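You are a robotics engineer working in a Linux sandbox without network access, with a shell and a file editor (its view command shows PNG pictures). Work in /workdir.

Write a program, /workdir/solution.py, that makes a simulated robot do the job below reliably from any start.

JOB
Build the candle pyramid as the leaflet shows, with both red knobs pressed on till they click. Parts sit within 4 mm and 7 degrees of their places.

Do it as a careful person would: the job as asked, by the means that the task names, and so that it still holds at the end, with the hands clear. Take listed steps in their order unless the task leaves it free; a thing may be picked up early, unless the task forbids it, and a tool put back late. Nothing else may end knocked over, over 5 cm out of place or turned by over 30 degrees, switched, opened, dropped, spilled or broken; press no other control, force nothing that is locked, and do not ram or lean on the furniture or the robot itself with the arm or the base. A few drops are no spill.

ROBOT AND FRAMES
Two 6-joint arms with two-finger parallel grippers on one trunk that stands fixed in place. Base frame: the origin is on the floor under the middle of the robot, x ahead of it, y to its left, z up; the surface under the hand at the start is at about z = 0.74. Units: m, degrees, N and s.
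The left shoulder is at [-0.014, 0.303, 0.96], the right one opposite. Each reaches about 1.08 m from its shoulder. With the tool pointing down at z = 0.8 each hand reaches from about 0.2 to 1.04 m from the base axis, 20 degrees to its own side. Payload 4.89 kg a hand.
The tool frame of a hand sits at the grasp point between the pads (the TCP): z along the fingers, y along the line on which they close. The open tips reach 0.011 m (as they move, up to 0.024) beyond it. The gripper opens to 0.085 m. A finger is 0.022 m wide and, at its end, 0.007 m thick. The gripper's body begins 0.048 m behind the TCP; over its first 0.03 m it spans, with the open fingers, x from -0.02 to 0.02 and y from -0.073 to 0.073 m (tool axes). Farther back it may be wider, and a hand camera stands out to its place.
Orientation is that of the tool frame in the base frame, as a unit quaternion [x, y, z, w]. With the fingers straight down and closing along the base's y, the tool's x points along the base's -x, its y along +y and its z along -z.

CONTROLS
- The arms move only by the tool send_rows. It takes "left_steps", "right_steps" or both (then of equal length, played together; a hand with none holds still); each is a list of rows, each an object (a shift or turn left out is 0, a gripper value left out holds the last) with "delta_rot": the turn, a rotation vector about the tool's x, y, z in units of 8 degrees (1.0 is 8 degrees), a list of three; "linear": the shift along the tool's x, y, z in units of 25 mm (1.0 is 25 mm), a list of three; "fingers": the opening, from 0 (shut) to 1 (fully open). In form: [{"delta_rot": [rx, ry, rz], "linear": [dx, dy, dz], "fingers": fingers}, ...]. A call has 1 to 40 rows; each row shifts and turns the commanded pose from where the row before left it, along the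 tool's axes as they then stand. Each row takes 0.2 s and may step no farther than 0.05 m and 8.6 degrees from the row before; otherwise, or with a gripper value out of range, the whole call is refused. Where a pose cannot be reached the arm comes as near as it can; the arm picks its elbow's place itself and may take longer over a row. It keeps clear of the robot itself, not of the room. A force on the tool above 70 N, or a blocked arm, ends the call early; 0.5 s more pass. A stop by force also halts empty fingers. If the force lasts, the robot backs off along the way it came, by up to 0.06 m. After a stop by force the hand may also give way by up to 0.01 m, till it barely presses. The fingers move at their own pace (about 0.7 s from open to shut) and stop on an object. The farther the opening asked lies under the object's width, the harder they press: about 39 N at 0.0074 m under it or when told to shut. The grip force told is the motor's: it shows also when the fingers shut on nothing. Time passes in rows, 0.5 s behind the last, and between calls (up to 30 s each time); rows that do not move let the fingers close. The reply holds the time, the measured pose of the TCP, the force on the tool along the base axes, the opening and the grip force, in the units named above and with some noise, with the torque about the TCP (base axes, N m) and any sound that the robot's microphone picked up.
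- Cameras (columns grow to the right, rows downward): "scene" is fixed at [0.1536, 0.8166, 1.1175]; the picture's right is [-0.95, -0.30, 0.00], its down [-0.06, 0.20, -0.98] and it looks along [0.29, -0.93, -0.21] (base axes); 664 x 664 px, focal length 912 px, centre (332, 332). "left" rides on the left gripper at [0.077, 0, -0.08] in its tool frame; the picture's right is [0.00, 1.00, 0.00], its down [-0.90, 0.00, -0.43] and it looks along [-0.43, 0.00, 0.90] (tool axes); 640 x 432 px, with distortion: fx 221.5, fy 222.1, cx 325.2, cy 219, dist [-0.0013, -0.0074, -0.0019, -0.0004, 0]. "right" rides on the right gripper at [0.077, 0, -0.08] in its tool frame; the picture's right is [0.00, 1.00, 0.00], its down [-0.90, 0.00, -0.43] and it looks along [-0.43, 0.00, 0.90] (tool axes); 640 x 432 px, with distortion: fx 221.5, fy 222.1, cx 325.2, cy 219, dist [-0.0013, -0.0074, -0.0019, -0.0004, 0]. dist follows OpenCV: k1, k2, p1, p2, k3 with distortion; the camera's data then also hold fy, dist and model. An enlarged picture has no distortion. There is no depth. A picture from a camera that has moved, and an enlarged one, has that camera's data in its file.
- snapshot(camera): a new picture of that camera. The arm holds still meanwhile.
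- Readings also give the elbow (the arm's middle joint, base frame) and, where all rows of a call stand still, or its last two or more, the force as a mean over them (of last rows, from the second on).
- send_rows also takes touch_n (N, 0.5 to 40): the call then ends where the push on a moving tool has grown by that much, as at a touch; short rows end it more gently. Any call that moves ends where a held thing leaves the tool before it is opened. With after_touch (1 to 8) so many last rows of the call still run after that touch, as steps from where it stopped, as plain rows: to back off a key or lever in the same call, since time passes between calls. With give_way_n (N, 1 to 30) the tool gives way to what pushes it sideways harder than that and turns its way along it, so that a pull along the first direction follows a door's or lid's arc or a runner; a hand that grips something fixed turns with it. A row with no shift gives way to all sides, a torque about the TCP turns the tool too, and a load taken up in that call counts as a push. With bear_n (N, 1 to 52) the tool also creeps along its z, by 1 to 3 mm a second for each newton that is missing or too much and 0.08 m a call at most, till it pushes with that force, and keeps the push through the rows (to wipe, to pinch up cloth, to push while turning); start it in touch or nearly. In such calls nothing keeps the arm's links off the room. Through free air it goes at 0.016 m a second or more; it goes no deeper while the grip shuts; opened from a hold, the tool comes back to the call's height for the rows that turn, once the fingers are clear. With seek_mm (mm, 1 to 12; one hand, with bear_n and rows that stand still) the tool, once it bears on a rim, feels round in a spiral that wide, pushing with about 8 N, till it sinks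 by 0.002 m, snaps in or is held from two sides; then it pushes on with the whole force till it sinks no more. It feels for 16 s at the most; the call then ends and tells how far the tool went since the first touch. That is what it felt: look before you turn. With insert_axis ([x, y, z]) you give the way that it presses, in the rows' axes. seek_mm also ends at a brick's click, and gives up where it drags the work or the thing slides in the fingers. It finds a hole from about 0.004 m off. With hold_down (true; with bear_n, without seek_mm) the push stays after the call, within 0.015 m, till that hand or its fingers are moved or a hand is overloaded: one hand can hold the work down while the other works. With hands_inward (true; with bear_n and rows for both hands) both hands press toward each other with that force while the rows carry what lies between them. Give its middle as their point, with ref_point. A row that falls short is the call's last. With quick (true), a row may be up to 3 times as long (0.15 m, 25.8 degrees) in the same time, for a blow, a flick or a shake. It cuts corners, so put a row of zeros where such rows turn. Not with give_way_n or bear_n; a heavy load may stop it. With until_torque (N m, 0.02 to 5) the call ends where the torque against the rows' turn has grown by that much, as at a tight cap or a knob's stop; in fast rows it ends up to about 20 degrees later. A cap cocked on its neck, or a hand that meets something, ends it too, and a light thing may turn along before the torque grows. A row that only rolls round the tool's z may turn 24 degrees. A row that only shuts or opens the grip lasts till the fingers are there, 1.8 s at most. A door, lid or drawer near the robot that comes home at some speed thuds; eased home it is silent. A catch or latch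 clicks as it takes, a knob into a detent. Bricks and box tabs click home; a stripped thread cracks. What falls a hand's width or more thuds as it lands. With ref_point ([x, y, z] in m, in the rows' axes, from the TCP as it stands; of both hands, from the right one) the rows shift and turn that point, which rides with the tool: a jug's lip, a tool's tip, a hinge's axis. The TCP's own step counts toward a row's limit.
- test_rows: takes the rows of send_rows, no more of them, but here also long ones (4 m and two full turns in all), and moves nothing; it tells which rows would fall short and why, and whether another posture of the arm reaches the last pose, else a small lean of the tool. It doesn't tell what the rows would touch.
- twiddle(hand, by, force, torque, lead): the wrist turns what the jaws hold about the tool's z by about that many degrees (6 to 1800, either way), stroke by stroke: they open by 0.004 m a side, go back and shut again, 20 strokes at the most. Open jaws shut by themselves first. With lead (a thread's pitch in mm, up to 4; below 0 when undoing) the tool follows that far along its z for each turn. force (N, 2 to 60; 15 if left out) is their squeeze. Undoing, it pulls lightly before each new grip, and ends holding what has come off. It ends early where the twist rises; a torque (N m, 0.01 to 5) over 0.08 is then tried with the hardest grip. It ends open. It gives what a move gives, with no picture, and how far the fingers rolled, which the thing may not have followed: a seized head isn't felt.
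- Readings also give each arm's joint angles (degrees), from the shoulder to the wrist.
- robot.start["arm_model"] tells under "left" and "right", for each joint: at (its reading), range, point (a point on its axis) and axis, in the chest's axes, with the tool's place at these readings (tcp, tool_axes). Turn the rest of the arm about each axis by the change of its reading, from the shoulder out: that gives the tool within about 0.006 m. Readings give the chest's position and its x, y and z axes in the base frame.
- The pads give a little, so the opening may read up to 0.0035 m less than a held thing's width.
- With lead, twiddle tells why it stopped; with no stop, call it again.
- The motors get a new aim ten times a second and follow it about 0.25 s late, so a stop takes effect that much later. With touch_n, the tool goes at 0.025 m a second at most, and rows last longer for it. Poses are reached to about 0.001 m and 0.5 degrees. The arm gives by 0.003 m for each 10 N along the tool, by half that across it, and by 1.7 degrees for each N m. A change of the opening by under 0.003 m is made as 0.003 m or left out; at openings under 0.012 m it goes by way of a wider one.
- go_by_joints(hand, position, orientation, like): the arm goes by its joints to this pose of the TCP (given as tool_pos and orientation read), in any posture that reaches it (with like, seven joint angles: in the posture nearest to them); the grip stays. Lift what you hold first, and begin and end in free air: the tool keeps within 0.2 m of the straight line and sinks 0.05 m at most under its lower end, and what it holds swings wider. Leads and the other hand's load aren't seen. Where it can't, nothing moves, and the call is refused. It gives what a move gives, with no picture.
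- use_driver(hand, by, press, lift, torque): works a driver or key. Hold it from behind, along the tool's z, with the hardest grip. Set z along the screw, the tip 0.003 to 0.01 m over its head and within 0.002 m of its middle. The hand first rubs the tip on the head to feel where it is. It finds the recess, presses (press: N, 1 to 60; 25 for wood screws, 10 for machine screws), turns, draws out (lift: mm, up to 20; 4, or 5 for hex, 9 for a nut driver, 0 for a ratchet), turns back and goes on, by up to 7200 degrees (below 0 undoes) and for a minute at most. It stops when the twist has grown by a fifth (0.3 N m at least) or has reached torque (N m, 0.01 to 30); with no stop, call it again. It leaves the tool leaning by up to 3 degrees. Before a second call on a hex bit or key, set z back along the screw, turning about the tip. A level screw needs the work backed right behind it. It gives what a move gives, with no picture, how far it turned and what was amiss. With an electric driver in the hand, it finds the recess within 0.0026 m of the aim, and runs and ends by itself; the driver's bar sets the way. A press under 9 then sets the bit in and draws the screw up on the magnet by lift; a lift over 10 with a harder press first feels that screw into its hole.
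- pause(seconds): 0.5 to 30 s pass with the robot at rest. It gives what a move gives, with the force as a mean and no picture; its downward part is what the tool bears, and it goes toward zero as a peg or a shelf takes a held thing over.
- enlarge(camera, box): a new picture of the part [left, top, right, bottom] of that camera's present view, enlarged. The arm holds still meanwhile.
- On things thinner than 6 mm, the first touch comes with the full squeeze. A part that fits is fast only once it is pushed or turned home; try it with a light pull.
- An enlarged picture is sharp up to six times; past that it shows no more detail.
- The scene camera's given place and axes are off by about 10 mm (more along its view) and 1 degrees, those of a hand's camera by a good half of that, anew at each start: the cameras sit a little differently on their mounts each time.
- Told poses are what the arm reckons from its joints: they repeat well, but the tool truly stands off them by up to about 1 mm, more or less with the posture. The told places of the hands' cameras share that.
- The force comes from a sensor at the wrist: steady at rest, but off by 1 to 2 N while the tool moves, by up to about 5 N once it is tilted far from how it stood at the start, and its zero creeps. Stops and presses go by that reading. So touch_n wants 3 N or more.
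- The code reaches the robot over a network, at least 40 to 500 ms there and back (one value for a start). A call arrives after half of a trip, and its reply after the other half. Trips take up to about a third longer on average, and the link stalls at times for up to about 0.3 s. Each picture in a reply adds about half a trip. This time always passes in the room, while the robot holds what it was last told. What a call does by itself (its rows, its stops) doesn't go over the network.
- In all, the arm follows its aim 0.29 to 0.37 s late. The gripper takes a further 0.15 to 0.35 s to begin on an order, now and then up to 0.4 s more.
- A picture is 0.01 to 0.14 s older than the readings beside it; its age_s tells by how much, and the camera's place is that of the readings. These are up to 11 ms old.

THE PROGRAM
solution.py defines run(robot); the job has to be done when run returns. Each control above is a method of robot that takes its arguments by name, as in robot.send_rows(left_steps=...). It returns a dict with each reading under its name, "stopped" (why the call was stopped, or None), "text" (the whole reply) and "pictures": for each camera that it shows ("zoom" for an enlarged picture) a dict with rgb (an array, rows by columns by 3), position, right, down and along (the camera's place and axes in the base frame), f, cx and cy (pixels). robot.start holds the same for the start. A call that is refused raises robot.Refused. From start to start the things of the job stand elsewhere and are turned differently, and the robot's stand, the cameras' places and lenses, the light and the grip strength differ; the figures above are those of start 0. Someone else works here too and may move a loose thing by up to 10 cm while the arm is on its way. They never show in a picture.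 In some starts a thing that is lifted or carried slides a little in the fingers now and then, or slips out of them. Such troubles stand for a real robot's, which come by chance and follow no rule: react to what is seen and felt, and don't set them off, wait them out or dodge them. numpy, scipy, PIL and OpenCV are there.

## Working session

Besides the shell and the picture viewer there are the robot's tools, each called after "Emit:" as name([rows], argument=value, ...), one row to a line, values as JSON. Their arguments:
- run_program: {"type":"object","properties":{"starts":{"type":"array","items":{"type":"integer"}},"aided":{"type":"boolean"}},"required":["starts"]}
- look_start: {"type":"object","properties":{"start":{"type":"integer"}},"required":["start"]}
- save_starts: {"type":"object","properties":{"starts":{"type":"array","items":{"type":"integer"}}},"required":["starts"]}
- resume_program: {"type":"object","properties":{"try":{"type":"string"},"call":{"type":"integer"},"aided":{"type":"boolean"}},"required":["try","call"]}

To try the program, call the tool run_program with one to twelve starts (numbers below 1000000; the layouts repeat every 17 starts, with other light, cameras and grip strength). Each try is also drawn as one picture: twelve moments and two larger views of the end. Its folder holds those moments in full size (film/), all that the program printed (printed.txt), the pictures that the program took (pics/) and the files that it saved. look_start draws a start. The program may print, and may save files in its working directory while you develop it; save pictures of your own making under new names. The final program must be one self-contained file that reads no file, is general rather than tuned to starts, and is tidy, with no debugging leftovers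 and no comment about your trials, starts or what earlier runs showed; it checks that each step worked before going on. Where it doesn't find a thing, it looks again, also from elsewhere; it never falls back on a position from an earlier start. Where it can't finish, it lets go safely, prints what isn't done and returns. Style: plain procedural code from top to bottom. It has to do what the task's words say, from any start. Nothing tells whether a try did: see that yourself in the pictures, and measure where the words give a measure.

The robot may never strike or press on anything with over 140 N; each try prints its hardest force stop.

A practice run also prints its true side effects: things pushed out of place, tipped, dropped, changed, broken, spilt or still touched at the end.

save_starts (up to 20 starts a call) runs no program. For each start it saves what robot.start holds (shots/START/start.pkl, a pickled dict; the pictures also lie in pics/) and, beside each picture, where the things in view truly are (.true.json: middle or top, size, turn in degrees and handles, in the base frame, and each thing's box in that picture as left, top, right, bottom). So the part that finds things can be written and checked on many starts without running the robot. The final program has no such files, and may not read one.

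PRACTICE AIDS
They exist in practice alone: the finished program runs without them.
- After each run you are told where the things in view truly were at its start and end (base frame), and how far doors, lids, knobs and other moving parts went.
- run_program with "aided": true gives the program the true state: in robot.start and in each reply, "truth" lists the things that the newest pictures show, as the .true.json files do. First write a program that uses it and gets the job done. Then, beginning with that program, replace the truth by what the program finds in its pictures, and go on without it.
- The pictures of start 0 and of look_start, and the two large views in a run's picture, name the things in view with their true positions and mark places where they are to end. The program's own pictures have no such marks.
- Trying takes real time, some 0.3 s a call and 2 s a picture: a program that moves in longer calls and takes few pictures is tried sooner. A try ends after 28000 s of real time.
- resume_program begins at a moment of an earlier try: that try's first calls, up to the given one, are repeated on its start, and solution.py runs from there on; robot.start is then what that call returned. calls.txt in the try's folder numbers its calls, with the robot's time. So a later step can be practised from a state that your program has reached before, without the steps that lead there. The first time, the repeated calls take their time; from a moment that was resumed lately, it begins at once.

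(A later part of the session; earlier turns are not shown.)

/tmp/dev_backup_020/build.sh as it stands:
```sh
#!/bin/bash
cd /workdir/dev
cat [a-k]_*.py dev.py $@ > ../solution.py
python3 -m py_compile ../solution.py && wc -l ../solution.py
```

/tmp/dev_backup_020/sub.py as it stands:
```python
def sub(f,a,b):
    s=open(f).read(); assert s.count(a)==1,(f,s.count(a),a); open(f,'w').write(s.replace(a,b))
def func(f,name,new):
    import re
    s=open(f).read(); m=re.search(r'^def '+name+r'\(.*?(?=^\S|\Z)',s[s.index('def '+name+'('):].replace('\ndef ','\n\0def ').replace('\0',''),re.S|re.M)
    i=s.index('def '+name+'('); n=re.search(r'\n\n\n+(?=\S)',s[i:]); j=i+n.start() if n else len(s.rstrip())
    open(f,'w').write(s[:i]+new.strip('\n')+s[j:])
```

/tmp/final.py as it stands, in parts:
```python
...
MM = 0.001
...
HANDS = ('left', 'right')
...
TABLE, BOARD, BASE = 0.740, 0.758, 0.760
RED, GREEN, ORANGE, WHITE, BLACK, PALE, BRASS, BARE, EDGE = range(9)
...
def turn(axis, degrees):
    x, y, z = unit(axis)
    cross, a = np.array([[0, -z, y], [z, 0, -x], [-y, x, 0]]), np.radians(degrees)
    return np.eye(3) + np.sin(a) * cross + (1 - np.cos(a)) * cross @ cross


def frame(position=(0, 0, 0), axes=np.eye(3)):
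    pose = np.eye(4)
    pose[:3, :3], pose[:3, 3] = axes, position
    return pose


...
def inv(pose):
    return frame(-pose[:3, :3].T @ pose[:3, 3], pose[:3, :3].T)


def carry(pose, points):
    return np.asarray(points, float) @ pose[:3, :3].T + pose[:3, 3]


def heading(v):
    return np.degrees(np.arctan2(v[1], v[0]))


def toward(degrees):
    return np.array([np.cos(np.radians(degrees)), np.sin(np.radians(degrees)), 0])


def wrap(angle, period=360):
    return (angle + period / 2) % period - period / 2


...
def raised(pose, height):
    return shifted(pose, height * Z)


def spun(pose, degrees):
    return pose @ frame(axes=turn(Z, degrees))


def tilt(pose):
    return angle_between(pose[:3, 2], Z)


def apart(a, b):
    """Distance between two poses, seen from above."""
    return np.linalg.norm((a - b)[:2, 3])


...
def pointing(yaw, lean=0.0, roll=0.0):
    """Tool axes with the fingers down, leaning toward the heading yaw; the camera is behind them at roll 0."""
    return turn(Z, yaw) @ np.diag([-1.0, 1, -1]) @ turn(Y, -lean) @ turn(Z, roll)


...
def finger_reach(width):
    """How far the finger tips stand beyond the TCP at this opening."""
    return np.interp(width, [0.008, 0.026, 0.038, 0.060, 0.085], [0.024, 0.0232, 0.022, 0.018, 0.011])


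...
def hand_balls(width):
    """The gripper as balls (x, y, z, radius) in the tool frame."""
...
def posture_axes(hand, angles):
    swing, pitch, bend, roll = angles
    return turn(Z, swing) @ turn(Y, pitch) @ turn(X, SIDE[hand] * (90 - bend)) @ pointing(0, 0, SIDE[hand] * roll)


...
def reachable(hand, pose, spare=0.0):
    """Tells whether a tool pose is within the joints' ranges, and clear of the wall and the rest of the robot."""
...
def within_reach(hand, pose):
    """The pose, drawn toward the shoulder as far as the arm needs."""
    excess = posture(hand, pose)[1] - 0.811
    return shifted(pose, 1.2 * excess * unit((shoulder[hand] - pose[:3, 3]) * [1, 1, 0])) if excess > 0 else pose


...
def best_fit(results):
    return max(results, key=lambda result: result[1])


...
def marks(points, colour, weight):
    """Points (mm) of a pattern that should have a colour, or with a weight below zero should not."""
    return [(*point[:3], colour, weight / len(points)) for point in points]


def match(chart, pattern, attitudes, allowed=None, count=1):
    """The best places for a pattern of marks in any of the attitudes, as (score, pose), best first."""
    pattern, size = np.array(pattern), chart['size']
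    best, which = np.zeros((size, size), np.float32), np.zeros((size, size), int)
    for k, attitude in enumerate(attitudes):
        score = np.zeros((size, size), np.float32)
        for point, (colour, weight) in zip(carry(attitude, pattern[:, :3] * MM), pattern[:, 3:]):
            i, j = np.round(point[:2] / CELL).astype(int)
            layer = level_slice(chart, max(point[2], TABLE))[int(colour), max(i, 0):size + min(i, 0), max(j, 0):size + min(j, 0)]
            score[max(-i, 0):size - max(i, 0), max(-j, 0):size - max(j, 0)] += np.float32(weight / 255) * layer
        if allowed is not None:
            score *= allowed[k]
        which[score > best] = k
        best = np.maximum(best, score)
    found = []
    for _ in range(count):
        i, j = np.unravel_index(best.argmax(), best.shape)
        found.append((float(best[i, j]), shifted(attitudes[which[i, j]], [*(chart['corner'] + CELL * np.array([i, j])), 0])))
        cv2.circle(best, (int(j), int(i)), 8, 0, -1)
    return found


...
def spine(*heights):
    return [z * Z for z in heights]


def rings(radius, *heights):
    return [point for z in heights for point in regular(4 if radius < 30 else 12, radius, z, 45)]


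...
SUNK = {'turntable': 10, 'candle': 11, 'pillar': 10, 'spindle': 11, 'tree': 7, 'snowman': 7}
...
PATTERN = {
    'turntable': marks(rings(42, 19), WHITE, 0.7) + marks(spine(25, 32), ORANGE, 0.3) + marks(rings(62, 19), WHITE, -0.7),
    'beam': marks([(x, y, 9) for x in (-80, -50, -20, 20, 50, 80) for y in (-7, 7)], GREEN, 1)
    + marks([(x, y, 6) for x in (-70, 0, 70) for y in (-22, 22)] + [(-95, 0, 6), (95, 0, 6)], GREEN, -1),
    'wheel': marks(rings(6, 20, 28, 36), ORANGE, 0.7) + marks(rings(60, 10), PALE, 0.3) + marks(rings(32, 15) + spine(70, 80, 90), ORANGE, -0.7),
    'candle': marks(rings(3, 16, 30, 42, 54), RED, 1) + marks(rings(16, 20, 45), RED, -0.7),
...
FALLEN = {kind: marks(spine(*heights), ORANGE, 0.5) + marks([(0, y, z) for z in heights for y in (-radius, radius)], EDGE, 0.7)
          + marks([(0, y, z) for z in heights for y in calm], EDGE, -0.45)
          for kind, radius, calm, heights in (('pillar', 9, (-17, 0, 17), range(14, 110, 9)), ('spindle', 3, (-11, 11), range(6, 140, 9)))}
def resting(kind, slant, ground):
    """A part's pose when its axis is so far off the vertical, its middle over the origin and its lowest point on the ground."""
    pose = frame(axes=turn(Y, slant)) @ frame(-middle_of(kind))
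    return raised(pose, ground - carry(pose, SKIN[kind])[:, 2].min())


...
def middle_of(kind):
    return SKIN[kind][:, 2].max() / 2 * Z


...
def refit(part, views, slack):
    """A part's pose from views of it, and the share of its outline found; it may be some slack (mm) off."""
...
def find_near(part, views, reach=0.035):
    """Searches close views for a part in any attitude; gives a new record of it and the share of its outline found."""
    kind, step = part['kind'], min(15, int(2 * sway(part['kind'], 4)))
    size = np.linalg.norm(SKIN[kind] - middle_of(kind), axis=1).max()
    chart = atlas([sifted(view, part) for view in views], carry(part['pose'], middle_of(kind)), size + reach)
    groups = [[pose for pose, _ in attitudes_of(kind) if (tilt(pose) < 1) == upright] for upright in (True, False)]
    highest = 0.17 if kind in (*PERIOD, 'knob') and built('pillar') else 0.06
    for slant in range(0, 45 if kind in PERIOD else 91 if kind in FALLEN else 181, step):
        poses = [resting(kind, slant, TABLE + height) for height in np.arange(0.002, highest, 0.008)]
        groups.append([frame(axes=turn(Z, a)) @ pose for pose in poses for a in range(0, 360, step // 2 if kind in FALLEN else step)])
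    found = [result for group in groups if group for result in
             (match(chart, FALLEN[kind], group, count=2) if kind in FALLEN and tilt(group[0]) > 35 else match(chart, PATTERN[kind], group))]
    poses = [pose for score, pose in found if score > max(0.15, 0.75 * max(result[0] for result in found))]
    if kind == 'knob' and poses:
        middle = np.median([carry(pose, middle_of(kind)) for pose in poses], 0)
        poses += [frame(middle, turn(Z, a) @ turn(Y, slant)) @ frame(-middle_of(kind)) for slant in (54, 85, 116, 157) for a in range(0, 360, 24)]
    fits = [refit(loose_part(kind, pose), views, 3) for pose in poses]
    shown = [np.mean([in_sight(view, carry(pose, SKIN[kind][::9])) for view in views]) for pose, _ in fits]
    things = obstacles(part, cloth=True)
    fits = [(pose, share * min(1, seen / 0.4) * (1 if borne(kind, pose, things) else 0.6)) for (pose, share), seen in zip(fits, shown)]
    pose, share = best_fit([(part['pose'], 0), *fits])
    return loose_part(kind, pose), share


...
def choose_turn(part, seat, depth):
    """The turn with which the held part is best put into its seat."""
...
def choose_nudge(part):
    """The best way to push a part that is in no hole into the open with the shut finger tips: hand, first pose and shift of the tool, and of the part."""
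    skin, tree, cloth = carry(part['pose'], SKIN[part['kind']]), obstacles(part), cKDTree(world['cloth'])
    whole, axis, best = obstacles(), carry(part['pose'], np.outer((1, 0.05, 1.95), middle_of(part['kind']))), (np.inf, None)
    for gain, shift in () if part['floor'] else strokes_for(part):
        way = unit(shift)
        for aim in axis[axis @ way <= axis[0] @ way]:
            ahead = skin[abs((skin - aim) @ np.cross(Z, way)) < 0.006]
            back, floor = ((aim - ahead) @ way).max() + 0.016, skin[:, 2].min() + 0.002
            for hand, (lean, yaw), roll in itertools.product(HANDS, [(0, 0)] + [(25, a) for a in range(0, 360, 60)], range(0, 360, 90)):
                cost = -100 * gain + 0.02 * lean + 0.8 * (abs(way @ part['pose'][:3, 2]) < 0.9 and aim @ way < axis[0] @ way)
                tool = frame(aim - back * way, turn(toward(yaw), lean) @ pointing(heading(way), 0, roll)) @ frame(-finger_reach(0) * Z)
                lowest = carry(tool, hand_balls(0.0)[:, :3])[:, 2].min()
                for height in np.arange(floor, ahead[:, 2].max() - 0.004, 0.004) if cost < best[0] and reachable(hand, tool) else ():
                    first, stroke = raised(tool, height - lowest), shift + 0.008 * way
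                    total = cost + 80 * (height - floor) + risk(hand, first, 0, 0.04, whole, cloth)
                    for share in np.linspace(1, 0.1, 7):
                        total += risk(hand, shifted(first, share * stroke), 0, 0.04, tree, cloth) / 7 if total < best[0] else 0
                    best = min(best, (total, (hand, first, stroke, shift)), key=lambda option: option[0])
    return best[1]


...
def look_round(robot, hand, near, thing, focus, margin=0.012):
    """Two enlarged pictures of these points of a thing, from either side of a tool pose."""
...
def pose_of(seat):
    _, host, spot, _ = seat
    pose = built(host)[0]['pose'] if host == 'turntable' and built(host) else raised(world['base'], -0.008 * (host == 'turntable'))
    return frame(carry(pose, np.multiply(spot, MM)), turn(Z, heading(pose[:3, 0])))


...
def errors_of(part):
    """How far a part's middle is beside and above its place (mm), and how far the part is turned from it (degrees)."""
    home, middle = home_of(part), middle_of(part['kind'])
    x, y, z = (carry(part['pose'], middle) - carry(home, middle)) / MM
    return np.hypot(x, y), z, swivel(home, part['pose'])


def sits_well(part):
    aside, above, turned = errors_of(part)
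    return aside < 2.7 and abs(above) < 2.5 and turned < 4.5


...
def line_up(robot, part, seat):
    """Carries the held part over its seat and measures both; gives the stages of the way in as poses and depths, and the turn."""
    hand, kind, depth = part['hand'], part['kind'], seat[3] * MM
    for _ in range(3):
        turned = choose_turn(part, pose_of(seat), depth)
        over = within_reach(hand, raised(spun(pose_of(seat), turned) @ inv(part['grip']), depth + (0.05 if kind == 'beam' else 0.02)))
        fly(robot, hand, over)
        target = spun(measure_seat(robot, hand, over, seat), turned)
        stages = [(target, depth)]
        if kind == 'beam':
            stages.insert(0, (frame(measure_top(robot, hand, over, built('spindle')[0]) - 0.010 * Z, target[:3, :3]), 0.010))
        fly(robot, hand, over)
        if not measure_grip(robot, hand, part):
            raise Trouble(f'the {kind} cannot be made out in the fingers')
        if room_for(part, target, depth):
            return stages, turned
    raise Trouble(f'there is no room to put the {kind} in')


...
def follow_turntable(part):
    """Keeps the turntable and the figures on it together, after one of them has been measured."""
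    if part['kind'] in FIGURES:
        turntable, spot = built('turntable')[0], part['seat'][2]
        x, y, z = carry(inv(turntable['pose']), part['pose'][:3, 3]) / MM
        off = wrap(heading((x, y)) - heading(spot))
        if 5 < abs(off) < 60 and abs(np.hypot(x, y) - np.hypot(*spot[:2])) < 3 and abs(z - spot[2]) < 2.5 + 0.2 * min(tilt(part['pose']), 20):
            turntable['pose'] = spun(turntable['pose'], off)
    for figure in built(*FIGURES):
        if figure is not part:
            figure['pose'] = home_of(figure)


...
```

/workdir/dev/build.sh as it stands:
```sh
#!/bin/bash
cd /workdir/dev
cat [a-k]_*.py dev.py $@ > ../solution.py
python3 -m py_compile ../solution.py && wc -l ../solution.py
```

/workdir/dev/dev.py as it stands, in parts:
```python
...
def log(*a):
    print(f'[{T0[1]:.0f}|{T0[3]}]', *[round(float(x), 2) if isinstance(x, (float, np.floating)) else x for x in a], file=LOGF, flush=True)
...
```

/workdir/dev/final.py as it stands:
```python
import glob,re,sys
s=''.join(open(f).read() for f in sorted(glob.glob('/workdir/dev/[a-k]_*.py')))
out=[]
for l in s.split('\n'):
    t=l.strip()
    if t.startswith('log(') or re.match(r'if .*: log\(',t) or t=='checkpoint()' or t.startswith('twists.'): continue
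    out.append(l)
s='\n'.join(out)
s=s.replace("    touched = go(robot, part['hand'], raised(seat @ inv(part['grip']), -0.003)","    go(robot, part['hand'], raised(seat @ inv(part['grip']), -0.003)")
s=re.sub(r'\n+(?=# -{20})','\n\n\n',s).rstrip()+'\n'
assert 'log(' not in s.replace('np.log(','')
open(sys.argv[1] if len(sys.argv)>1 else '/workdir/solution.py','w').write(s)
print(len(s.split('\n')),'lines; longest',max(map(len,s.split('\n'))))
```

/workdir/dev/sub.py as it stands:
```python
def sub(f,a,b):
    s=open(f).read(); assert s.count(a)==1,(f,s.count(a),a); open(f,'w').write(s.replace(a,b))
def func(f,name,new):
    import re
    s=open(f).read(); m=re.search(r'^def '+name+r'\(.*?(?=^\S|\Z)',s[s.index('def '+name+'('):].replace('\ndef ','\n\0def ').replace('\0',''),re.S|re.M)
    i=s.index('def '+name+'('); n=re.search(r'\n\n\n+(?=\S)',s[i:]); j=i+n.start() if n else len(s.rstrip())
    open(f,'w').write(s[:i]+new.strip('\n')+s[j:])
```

```bash
cd /workdir/dev && python3 -m py_compile /tmp/final.py; awk 'length>132 {print length": "$0}' /tmp/final.py; grep -h "   lost" ../runs/036_start215/log.txt ../runs/05*/log.txt ../runs/062*/log.txt -A1 | cut -c1-220
```

```text
143:             and np.linalg.norm(centres - shoulder[other(hand)], axis=1).min() > 0.3 and (links[2, :3] - shoulder[hand]) @ toward(swing) > 0.02)
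137:         poses = [frame(shoulder[hand] + c[0] * toward(c[1]) + c[2] * Z, posture_axes(hand, c[3:])) for c in np.linspace(a, b, n + 1)[1:]]
145:         excess = max(max(swivel(p, q) / 8.4, np.linalg.norm((p - q)[:3, 3]) / 0.048) for p, q in zip([within_reach(hand, start)] + poses, poses))
135:         slope = np.hypot(*(np.linalg.norm(cv2.Sobel(tint, -1, *way, ksize=5) * [1, 2, 1.5], axis=2) for way in ((1, 0), (0, 1)))) / 128
138:         chart['slices'][level] = np.uint8(255 * total[..., :-1] / (total[..., -1:] + 0.1 * len(chart['views']))).transpose(2, 0, 1).copy()
138:     fits = [[fit(dict(kind='base', pose=shifted(start, shift)), views, (3, 3, 3, 0.3, 0.3, 1.5)) for shift in shifts] for start in starts]
145:     'wheel': marks(rings(6, 20, 28, 36), ORANGE, 0.7) + marks(rings(60, 10), PALE, 0.3) + marks(rings(32, 15) + spine(70, 80, 90), ORANGE, -0.7),
133:     'snowman': marks(rings(6, 17) + spine(24, 37), WHITE, 0.6) + marks(spine(47, 50), BLACK, 0.25) + marks(spine(3, 5), ORANGE, 0.15)
139:           for kind, radius, calm, heights in (('pillar', 9, (-17, 0, 17), range(14, 110, 9)), ('spindle', 3, (-11, 11), range(6, 140, 9)))}
134:         groups.append([frame(axes=turn(Z, a)) @ pose for pose in poses for a in range(0, 360, step // 2 if kind in FALLEN else step)])
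140:              (match(chart, FALLEN[kind], group, count=2) if kind in FALLEN and tilt(group[0]) > 35 else match(chart, PATTERN[kind], group))]
146:         poses += [frame(middle, turn(Z, a) @ turn(Y, slant)) @ frame(-middle_of(kind)) for slant in (54, 85, 116, 157) for a in range(0, 360, 24)]
135:     fits = [(pose, share * min(1, seen / 0.4) * (1 if borne(kind, pose, things) else 0.6)) for (pose, share), seen in zip(fits, shown)]
141: SPARE_GRIPS = {'candle': [(20, 28, 36, 14, 12, 0), (4, 10, 18, 14, 12, 0)], 'spindle': [(z - 12, z, z + 12, 8, 15, 0) for z in (15, 50, 85)],
149:         bends = [within_reach(hand, shifted(leg[k], swerve * aside)) for k, swerve in ((len(leg) // 8, first), (-1 - len(leg) // 8, last)) if swerve]
147:     """A part's pose in a tool that is so many degrees off its axis (above zero, with the camera high), its width, and where the pads may touch."""
135:         grips += [(1.5 + 50 * abs(x), frame([x, 0, finger_reach(2 * middle[2]) - 0.008], turn(Z, roll) @ turn(Y, 90)) @ frame(-middle),
138:     return [frame([*spot, 0], turn(Z, a)) @ resting(kind, slant, TABLE) for slant in slants for spot in chosen for a in range(0, 360, 30)]
135:     return sorted((stroke for stroke in strokes if stroke[0] > 0 and np.linalg.norm(stroke[1]) > 0.025), key=lambda stroke: -stroke[0])
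154:     """The best way to push a part that is in no hole into the open with the shut finger tips: hand, first pose and shift of the tool, and of the part."""
136:             for hand, (lean, yaw), roll in itertools.product(HANDS, [(0, 0)] + [(25, a) for a in range(0, 360, 60)], range(0, 360, 90)):
135:                 tool = frame(aim - back * way, turn(toward(yaw), lean) @ pointing(heading(way), 0, roll)) @ frame(-finger_reach(0) * Z)
133:                 for height in np.arange(floor, ahead[:, 2].max() - 0.004, 0.004) if cost < best[0] and reachable(hand, tool) else ():
134:         lens[hand] = dict(f=picture['f'], centre=np.array([picture['cx'], picture['cy']]), size=np.array(picture['rgb'].shape[1::-1]))
138:         errors = [np.r_[e[:3, 3] / 0.00015, Rotation.from_matrix(e[:3, :3]).as_rotvec(degrees=True) / [0.12, 0.12, 0.06]] for e in errors]
139:         poses = [frame([*(spot - pull * toward(yaw))[:2], 1.05], pointing(yaw, lean + 100 * pull)) for pull in (0, 0.04, 0.08, 0.12, 0.16)]
136:     poses = [frame([*(middle - (0.03 + 0.003 * lean) * toward(yaw))[:2], height], pointing(yaw, lean)) for lean in (0, 15, 30, -15, 45)]
156:     views = look_round(robot, hand, near, base, points[np.linalg.norm(points - spot, axis=1) < (0.11 if apart(frame(spot), base['pose']) < 0.03 else 0.07)])
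147:             part.update(hand=hand, grip=shifted(plan['grip'], offset), width=plan['width'], turned=plan['turned'], floor=0, came_from=part['pose'])
142:     poses = [frame(top, pointing(yaw, lean, roll)) @ frame(-finger_reach(0) * Z) for lean in (0, 10, 20, 30) for roll in range(-150, 151, 30)]
133:     return dict(kind=kind, seat=seat, floor=pose_of(seat)[2, 3] + seat[3] * MM * (kind in SUNK), clicked=False, pressed=0, righted=0)
134:         over = within_reach(hand, raised(spun(pose_of(seat), turned) @ inv(part['grip']), depth + (0.05 if kind == 'beam' else 0.02)))
142:         if 5 < abs(off) < 60 and abs(np.hypot(x, y) - np.hypot(*spot[:2])) < 3 and abs(z - spot[2]) < 2.5 + 0.2 * min(tilt(part['pose']), 20):
139:         if share < 0.45 or not sits_well(dict(part, pose=pose)) or part['kind'] == 'knob' and not (part['clicked'] or part['pressed'] > 1):
145:             part['pose'], share = best_fit([refit(dict(part, pose=raised(pose_of(seat), up * MM)), shown, 3) for up in np.arange(0, seat[3], 5)])
143:     """Takes a part that has fallen onto the base, or else the easiest for a seat; gives it, and the place to lay it if it cannot go in yet."""
[609|357]    lost stopped in row 4 (right hand): the held thing left the tool; the commanded pose is now the measured one 0.0 [ 0.68 -0.11  1.03] ['heard: thud, thud']
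[609|357] TROUBLE the snowman slipped out of the fingers
--
[805|552]    lost stopped in row 16 (left hand): the held thing left the tool; the commanded pose is now the measured one 0.0 [0.71 0.09 0.79] []
[805|552] TROUBLE the tree slipped out of the fingers
--
[1102|680]    lost stopped in row 7 (right hand): the held thing left the tool; the commanded pose is now the measured one 0.0 [ 0.82 -0.08  0.87] []
[1102|680] TROUBLE the knob slipped out of the fingers
--
[190|103]    lost stopped in row 5 (left hand): the held thing left the tool; the commanded pose is now the measured one 0.0 [0.63 0.21 0.78] []
[190|103] TROUBLE the turntable slipped out of the fingers
--
[532|355]    lost stopped in row 3 (right hand): the held thing left the tool; the commanded pose is now the measured one 0.0 [0.66 0.09 0.77] []
[532|355] TROUBLE the tree slipped out of the fingers
--
[183|135]    lost stopped in row 7 (left hand): the held thing left the tool; the commanded pose is now the measured one 0.0 [0.67 0.09 0.79] []
[183|135] TROUBLE the tree slipped out of the fingers
--
[658|501]    lost stopped in row 8 (right hand): the held thing left the tool; the commanded pose is now the measured one 0.0 [0.57 0.3  0.8 ] []
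[658|501] TROUBLE the pillar slipped out of the fingers
--
[819|606]    lost stopped in row 7 (left hand): the held thing left the tool; the commanded pose is now the measured one 0.0 [0.6  0.25 0.8 ] []
[819|606] TROUBLE the spindle slipped out of the fingers
--
[157|95]    lost stopped in row 5 (right hand): the held thing left the tool; the commanded pose is now the measured one 0.0 [0.8  0.08 0.87] []
[157|95] TROUBLE the turntable slipped out of the fingers
```

```bash
cd /workdir/dev && cat > /tmp/e.py <<'P'
from sub import *
import glob
def w(a,b):
    fs=[f for f in sorted(glob.glob('[a-k]_*.py')) if a in open(f).read()]
    assert len(fs)==1,(fs,a); sub(fs[0],a,b)
w(" > 0.3 and (links[2, :3]"," > 0.3\n            and (links[2, :3]")
w("posture_axes(hand, c[3:])) for c in","posture_axes(hand, c[3:]))\n                 for c in")
w(" / 0.048) for p, q in"," / 0.048)\n                     for p, q in")
w("""        slope = np.hypot(*(np.linalg.norm(cv2.Sobel(tint, -1, *way, ksize=5) * [1, 2, 1.5], axis=2) for way in ((1, 0), (0, 1)))) / 128
""","""        slopes = [cv2.Sobel(tint, -1, *way, ksize=5) * [1, 2, 1.5] for way in ((1, 0), (0, 1))]
        slope = np.hypot(*np.linalg.norm(slopes, axis=3)) / 128
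""")
w("""        chart['slices'][level] = np.uint8(255 * total[..., :-1] / (total[..., -1:] + 0.1 * len(chart['views']))).transpose(2, 0, 1).copy()
""","""        shares = total[..., :-1] / (total[..., -1:] + 0.1 * len(chart['views']))
        chart['slices'][level] = np.uint8(255 * shares).transpose(2, 0, 1).copy()
""")
w(" for shift in shifts] for start in starts]"," for shift in shifts]\n            for start in starts]")
w("PALE, 0.3) + marks(rings(32, 15)","PALE, 0.3)\n    + marks(rings(32, 15)")
w("""BLACK, 0.25) + marks(spine(3, 5), ORANGE, 0.15)
    + marks""","""BLACK, 0.25)
    + marks(spine(3, 5), ORANGE, 0.15) + marks""")
w("range(14, 110, 9)), ('spindle'","range(14, 110, 9)),\n                                              ('spindle'")
w("""        groups.append([frame(axes=turn(Z, a)) @ pose for pose in poses for a in range(0, 360, step // 2 if kind in FALLEN else step)])
""","""        angles = range(0, 360, step // 2 if kind in FALLEN else step)
        groups.append([frame(axes=turn(Z, a)) @ pose for pose in poses for a in angles])
""")
w("""    found = [result for group in groups if group for result in
             (match(chart, FALLEN[kind], group, count=2) if kind in FALLEN and tilt(group[0]) > 35 else match(chart, PATTERN[kind], group))]
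""","""    found = []
    for group in filter(None, groups):
        fallen = kind in FALLEN and tilt(group[0]) > 35
        found += match(chart, FALLEN[kind], group, count=2) if fallen else match(chart, PATTERN[kind], group)
""")
w("@ frame(-middle_of(kind)) for slant in (54","@ frame(-middle_of(kind))\n                  for slant in (54")
w("else 0.6)) for (pose, share), seen","else 0.6))\n            for (pose, share), seen")
w("(4, 10, 18, 14, 12, 0)], 'spindle'","(4, 10, 18, 14, 12, 0)],\n               'spindle'")
w("swerve * aside)) for k, swerve","swerve * aside))\n                 for k, swerve")
w('''"""A part's pose in a tool that is so many degrees off its axis (above zero, with the camera high), its width, and where the pads may touch."""''',
'''"""A part's pose in the tool, its width, and where the pads may touch it.

    slant is how many degrees the tool is off the part's axis; above zero, the camera is on the high side.
    """''')
w("""        grips += [(1.5 + 50 * abs(x), frame([x, 0, finger_reach(2 * middle[2]) - 0.008], turn(Z, roll) @ turn(Y, 90)) @ frame(-middle),
                   2 * middle[2], middle[None]) for x in (0, 0.005, -0.005) for roll in (90, -90)]
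""","""        length = 2 * middle[2]
        grips += [(1.5 + 50 * abs(x), frame([x, 0, finger_reach(length) - 0.008], turn(Z, roll) @ turn(Y, 90)) @ frame(-middle),
                   length, middle[None]) for x in (0, 0.005, -0.005) for roll in (90, -90)]
""")
w("resting(kind, slant, TABLE) for slant in slants","resting(kind, slant, TABLE)\n            for slant in slants")
w("""    return sorted((stroke for stroke in strokes if stroke[0] > 0 and np.linalg.norm(stroke[1]) > 0.025), key=lambda stroke: -stroke[0])
""","""    strokes = [(gain, shift) for gain, shift in strokes if gain > 0 and np.linalg.norm(shift) > 0.025]
    return sorted(strokes, key=lambda stroke: -stroke[0])
""")
w('''"""The best way to push a part that is in no hole into the open with the shut finger tips: hand, first pose and shift of the tool, and of the part."""''',
'''"""The best way to push a part that is in no hole into the open with the shut finger tips.

    It gives the hand, the tool's first pose and its shift, and the part's shift.
    """''')
w("""    for gain, shift in () if part['floor']""","""    leans = [np.eye(3)] + [turn(toward(a), 25) for a in range(0, 360, 60)]
    for gain, shift in () if part['floor']""")
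w("for hand, (lean, yaw), roll in itertools.product(HANDS, [(0, 0)] + [(25, a) for a in range(0, 360, 60)], range(0, 360, 90)):","for hand, lean, roll in itertools.product(HANDS, leans, range(0, 360, 90)):")
w("+ 0.02 * lean + 0.8","+ 0.02 * tilt(lean) + 0.8")
w("turn(toward(yaw), lean) @ pointing(heading(way), 0, roll))","lean @ pointing(heading(way), 0, roll))")
w("""                lowest = carry(tool, hand_balls(0.0)[:, :3])[:, 2].min()
                for height in np.arange(floor, ahead[:, 2].max() - 0.004, 0.004) if cost < best[0] and reachable(hand, tool) else ():
""","""                if cost >= best[0] or not reachable(hand, tool):
                    continue
                lowest = carry(tool, hand_balls(0.0)[:, :3])[:, 2].min()
                for height in np.arange(floor, ahead[:, 2].max() - 0.004, 0.004):
""")
w("picture['cy']]), size=np.array(picture['rgb'].shape[1::-1]))\n        table","picture['cy']]),\n                          size=np.array(picture['rgb'].shape[1::-1]))\n        table")
w(" / [0.12, 0.12, 0.06]] for e in errors]"," / [0.12, 0.12, 0.06]]\n                  for e in errors]")
w("lean + 100 * pull)) for pull in","lean + 100 * pull))\n                 for pull in")
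w("pointing(yaw, lean)) for lean in (0, 15, 30, -15, 45)]","pointing(yaw, lean))\n             for lean in (0, 15, 30, -15, 45)]")
w("""    views = look_round(robot, hand, near, base, points[np.linalg.norm(points - spot, axis=1) < (0.11 if apart(frame(spot), base['pose']) < 0.03 else 0.07)])
""","""    radius = 0.11 if apart(frame(spot), base['pose']) < 0.03 else 0.07
    views = look_round(robot, hand, near, base, points[np.linalg.norm(points - spot, axis=1) < radius])
""")
w("turned=plan['turned'], floor=0, came_from","turned=plan['turned'],\n                        floor=0, came_from")
w("@ frame(-finger_reach(0) * Z) for lean in (0, 10, 20, 30)","@ frame(-finger_reach(0) * Z)\n             for lean in (0, 10, 20, 30)")
w("""    return dict(kind=kind, seat=seat, floor=pose_of(seat)[2, 3] + seat[3] * MM * (kind in SUNK), clicked""","""    floor = pose_of(seat)[2, 3] + seat[3] * MM * (kind in SUNK)
    return dict(kind=kind, seat=seat, floor=floor, clicked""")
w("""        turned = choose_turn(part, pose_of(seat), depth)
        over = within_reach(hand, raised(spun(pose_of(seat), turned) @ inv(part['grip']), depth + (0.05 if kind == 'beam' else 0.02)))
""","""        turned, height = choose_turn(part, pose_of(seat), depth), depth + (0.05 if kind == 'beam' else 0.02)
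        over = within_reach(hand, raised(spun(pose_of(seat), turned) @ inv(part['grip']), height))
""")
w("""        off = wrap(heading((x, y)) - heading(spot))
        if 5 < abs(off) < 60 and abs(np.hypot(x, y) - np.hypot(*spot[:2])) < 3 and abs(z - spot[2]) < 2.5 + 0.2 * min(tilt(part['pose']), 20):
""","""        off, play = wrap(heading((x, y)) - heading(spot)), 2.5 + 0.2 * min(tilt(part['pose']), 20)
        if 5 < abs(off) < 60 and abs(np.hypot(x, y) - np.hypot(*spot[:2])) < 3 and abs(z - spot[2]) < play:
""")
w("""        if share < 0.45 or not sits_well(dict(part, pose=pose)) or part['kind'] == 'knob' and not (part['clicked'] or part['pressed'] > 1):
""","""        silent = part['kind'] == 'knob' and not part['clicked'] and part['pressed'] < 2
        if share < 0.45 or silent or not sits_well(dict(part, pose=pose)):
""")
w("""            part['pose'], share = best_fit([refit(dict(part, pose=raised(pose_of(seat), up * MM)), shown, 3) for up in np.arange(0, seat[3], 5)])
""","""            starts = [dict(part, pose=raised(pose_of(seat), up * MM)) for up in np.arange(0, seat[3], 5)]
            part['pose'], share = best_fit([refit(start, shown, 3) for start in starts])
""")
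w('''"""Takes a part that has fallen onto the base, or else the easiest for a seat; gives it, and the place to lay it if it cannot go in yet."""''',
'''"""Takes a part that has fallen onto the base, or else the easiest for a seat.

    It gives the part, and the place to lay it if it cannot go in yet.
    """''')
w("""        aside, above, turned = errors_of(part)
        log('  seated', kind, there, aside, above, turned, part['clicked'])""","""        aside, above, _ = errors_of(part)
        log('  seated', kind, there, *errors_of(part), part['clicked'])""")
P
PYTHONPATH=. python3 /tmp/e.py && python3 final.py /tmp/final.py && python3 lint.py /tmp/final.py; ./build.sh; df -h /workdir | tail -1; du -sh ../runs
```

```text
2092 lines; longest 132
unused globals {'run'}
2181 ../solution.py
/dev/vda        252G  5.2G   76G   7% /
3.6G	../runs
```

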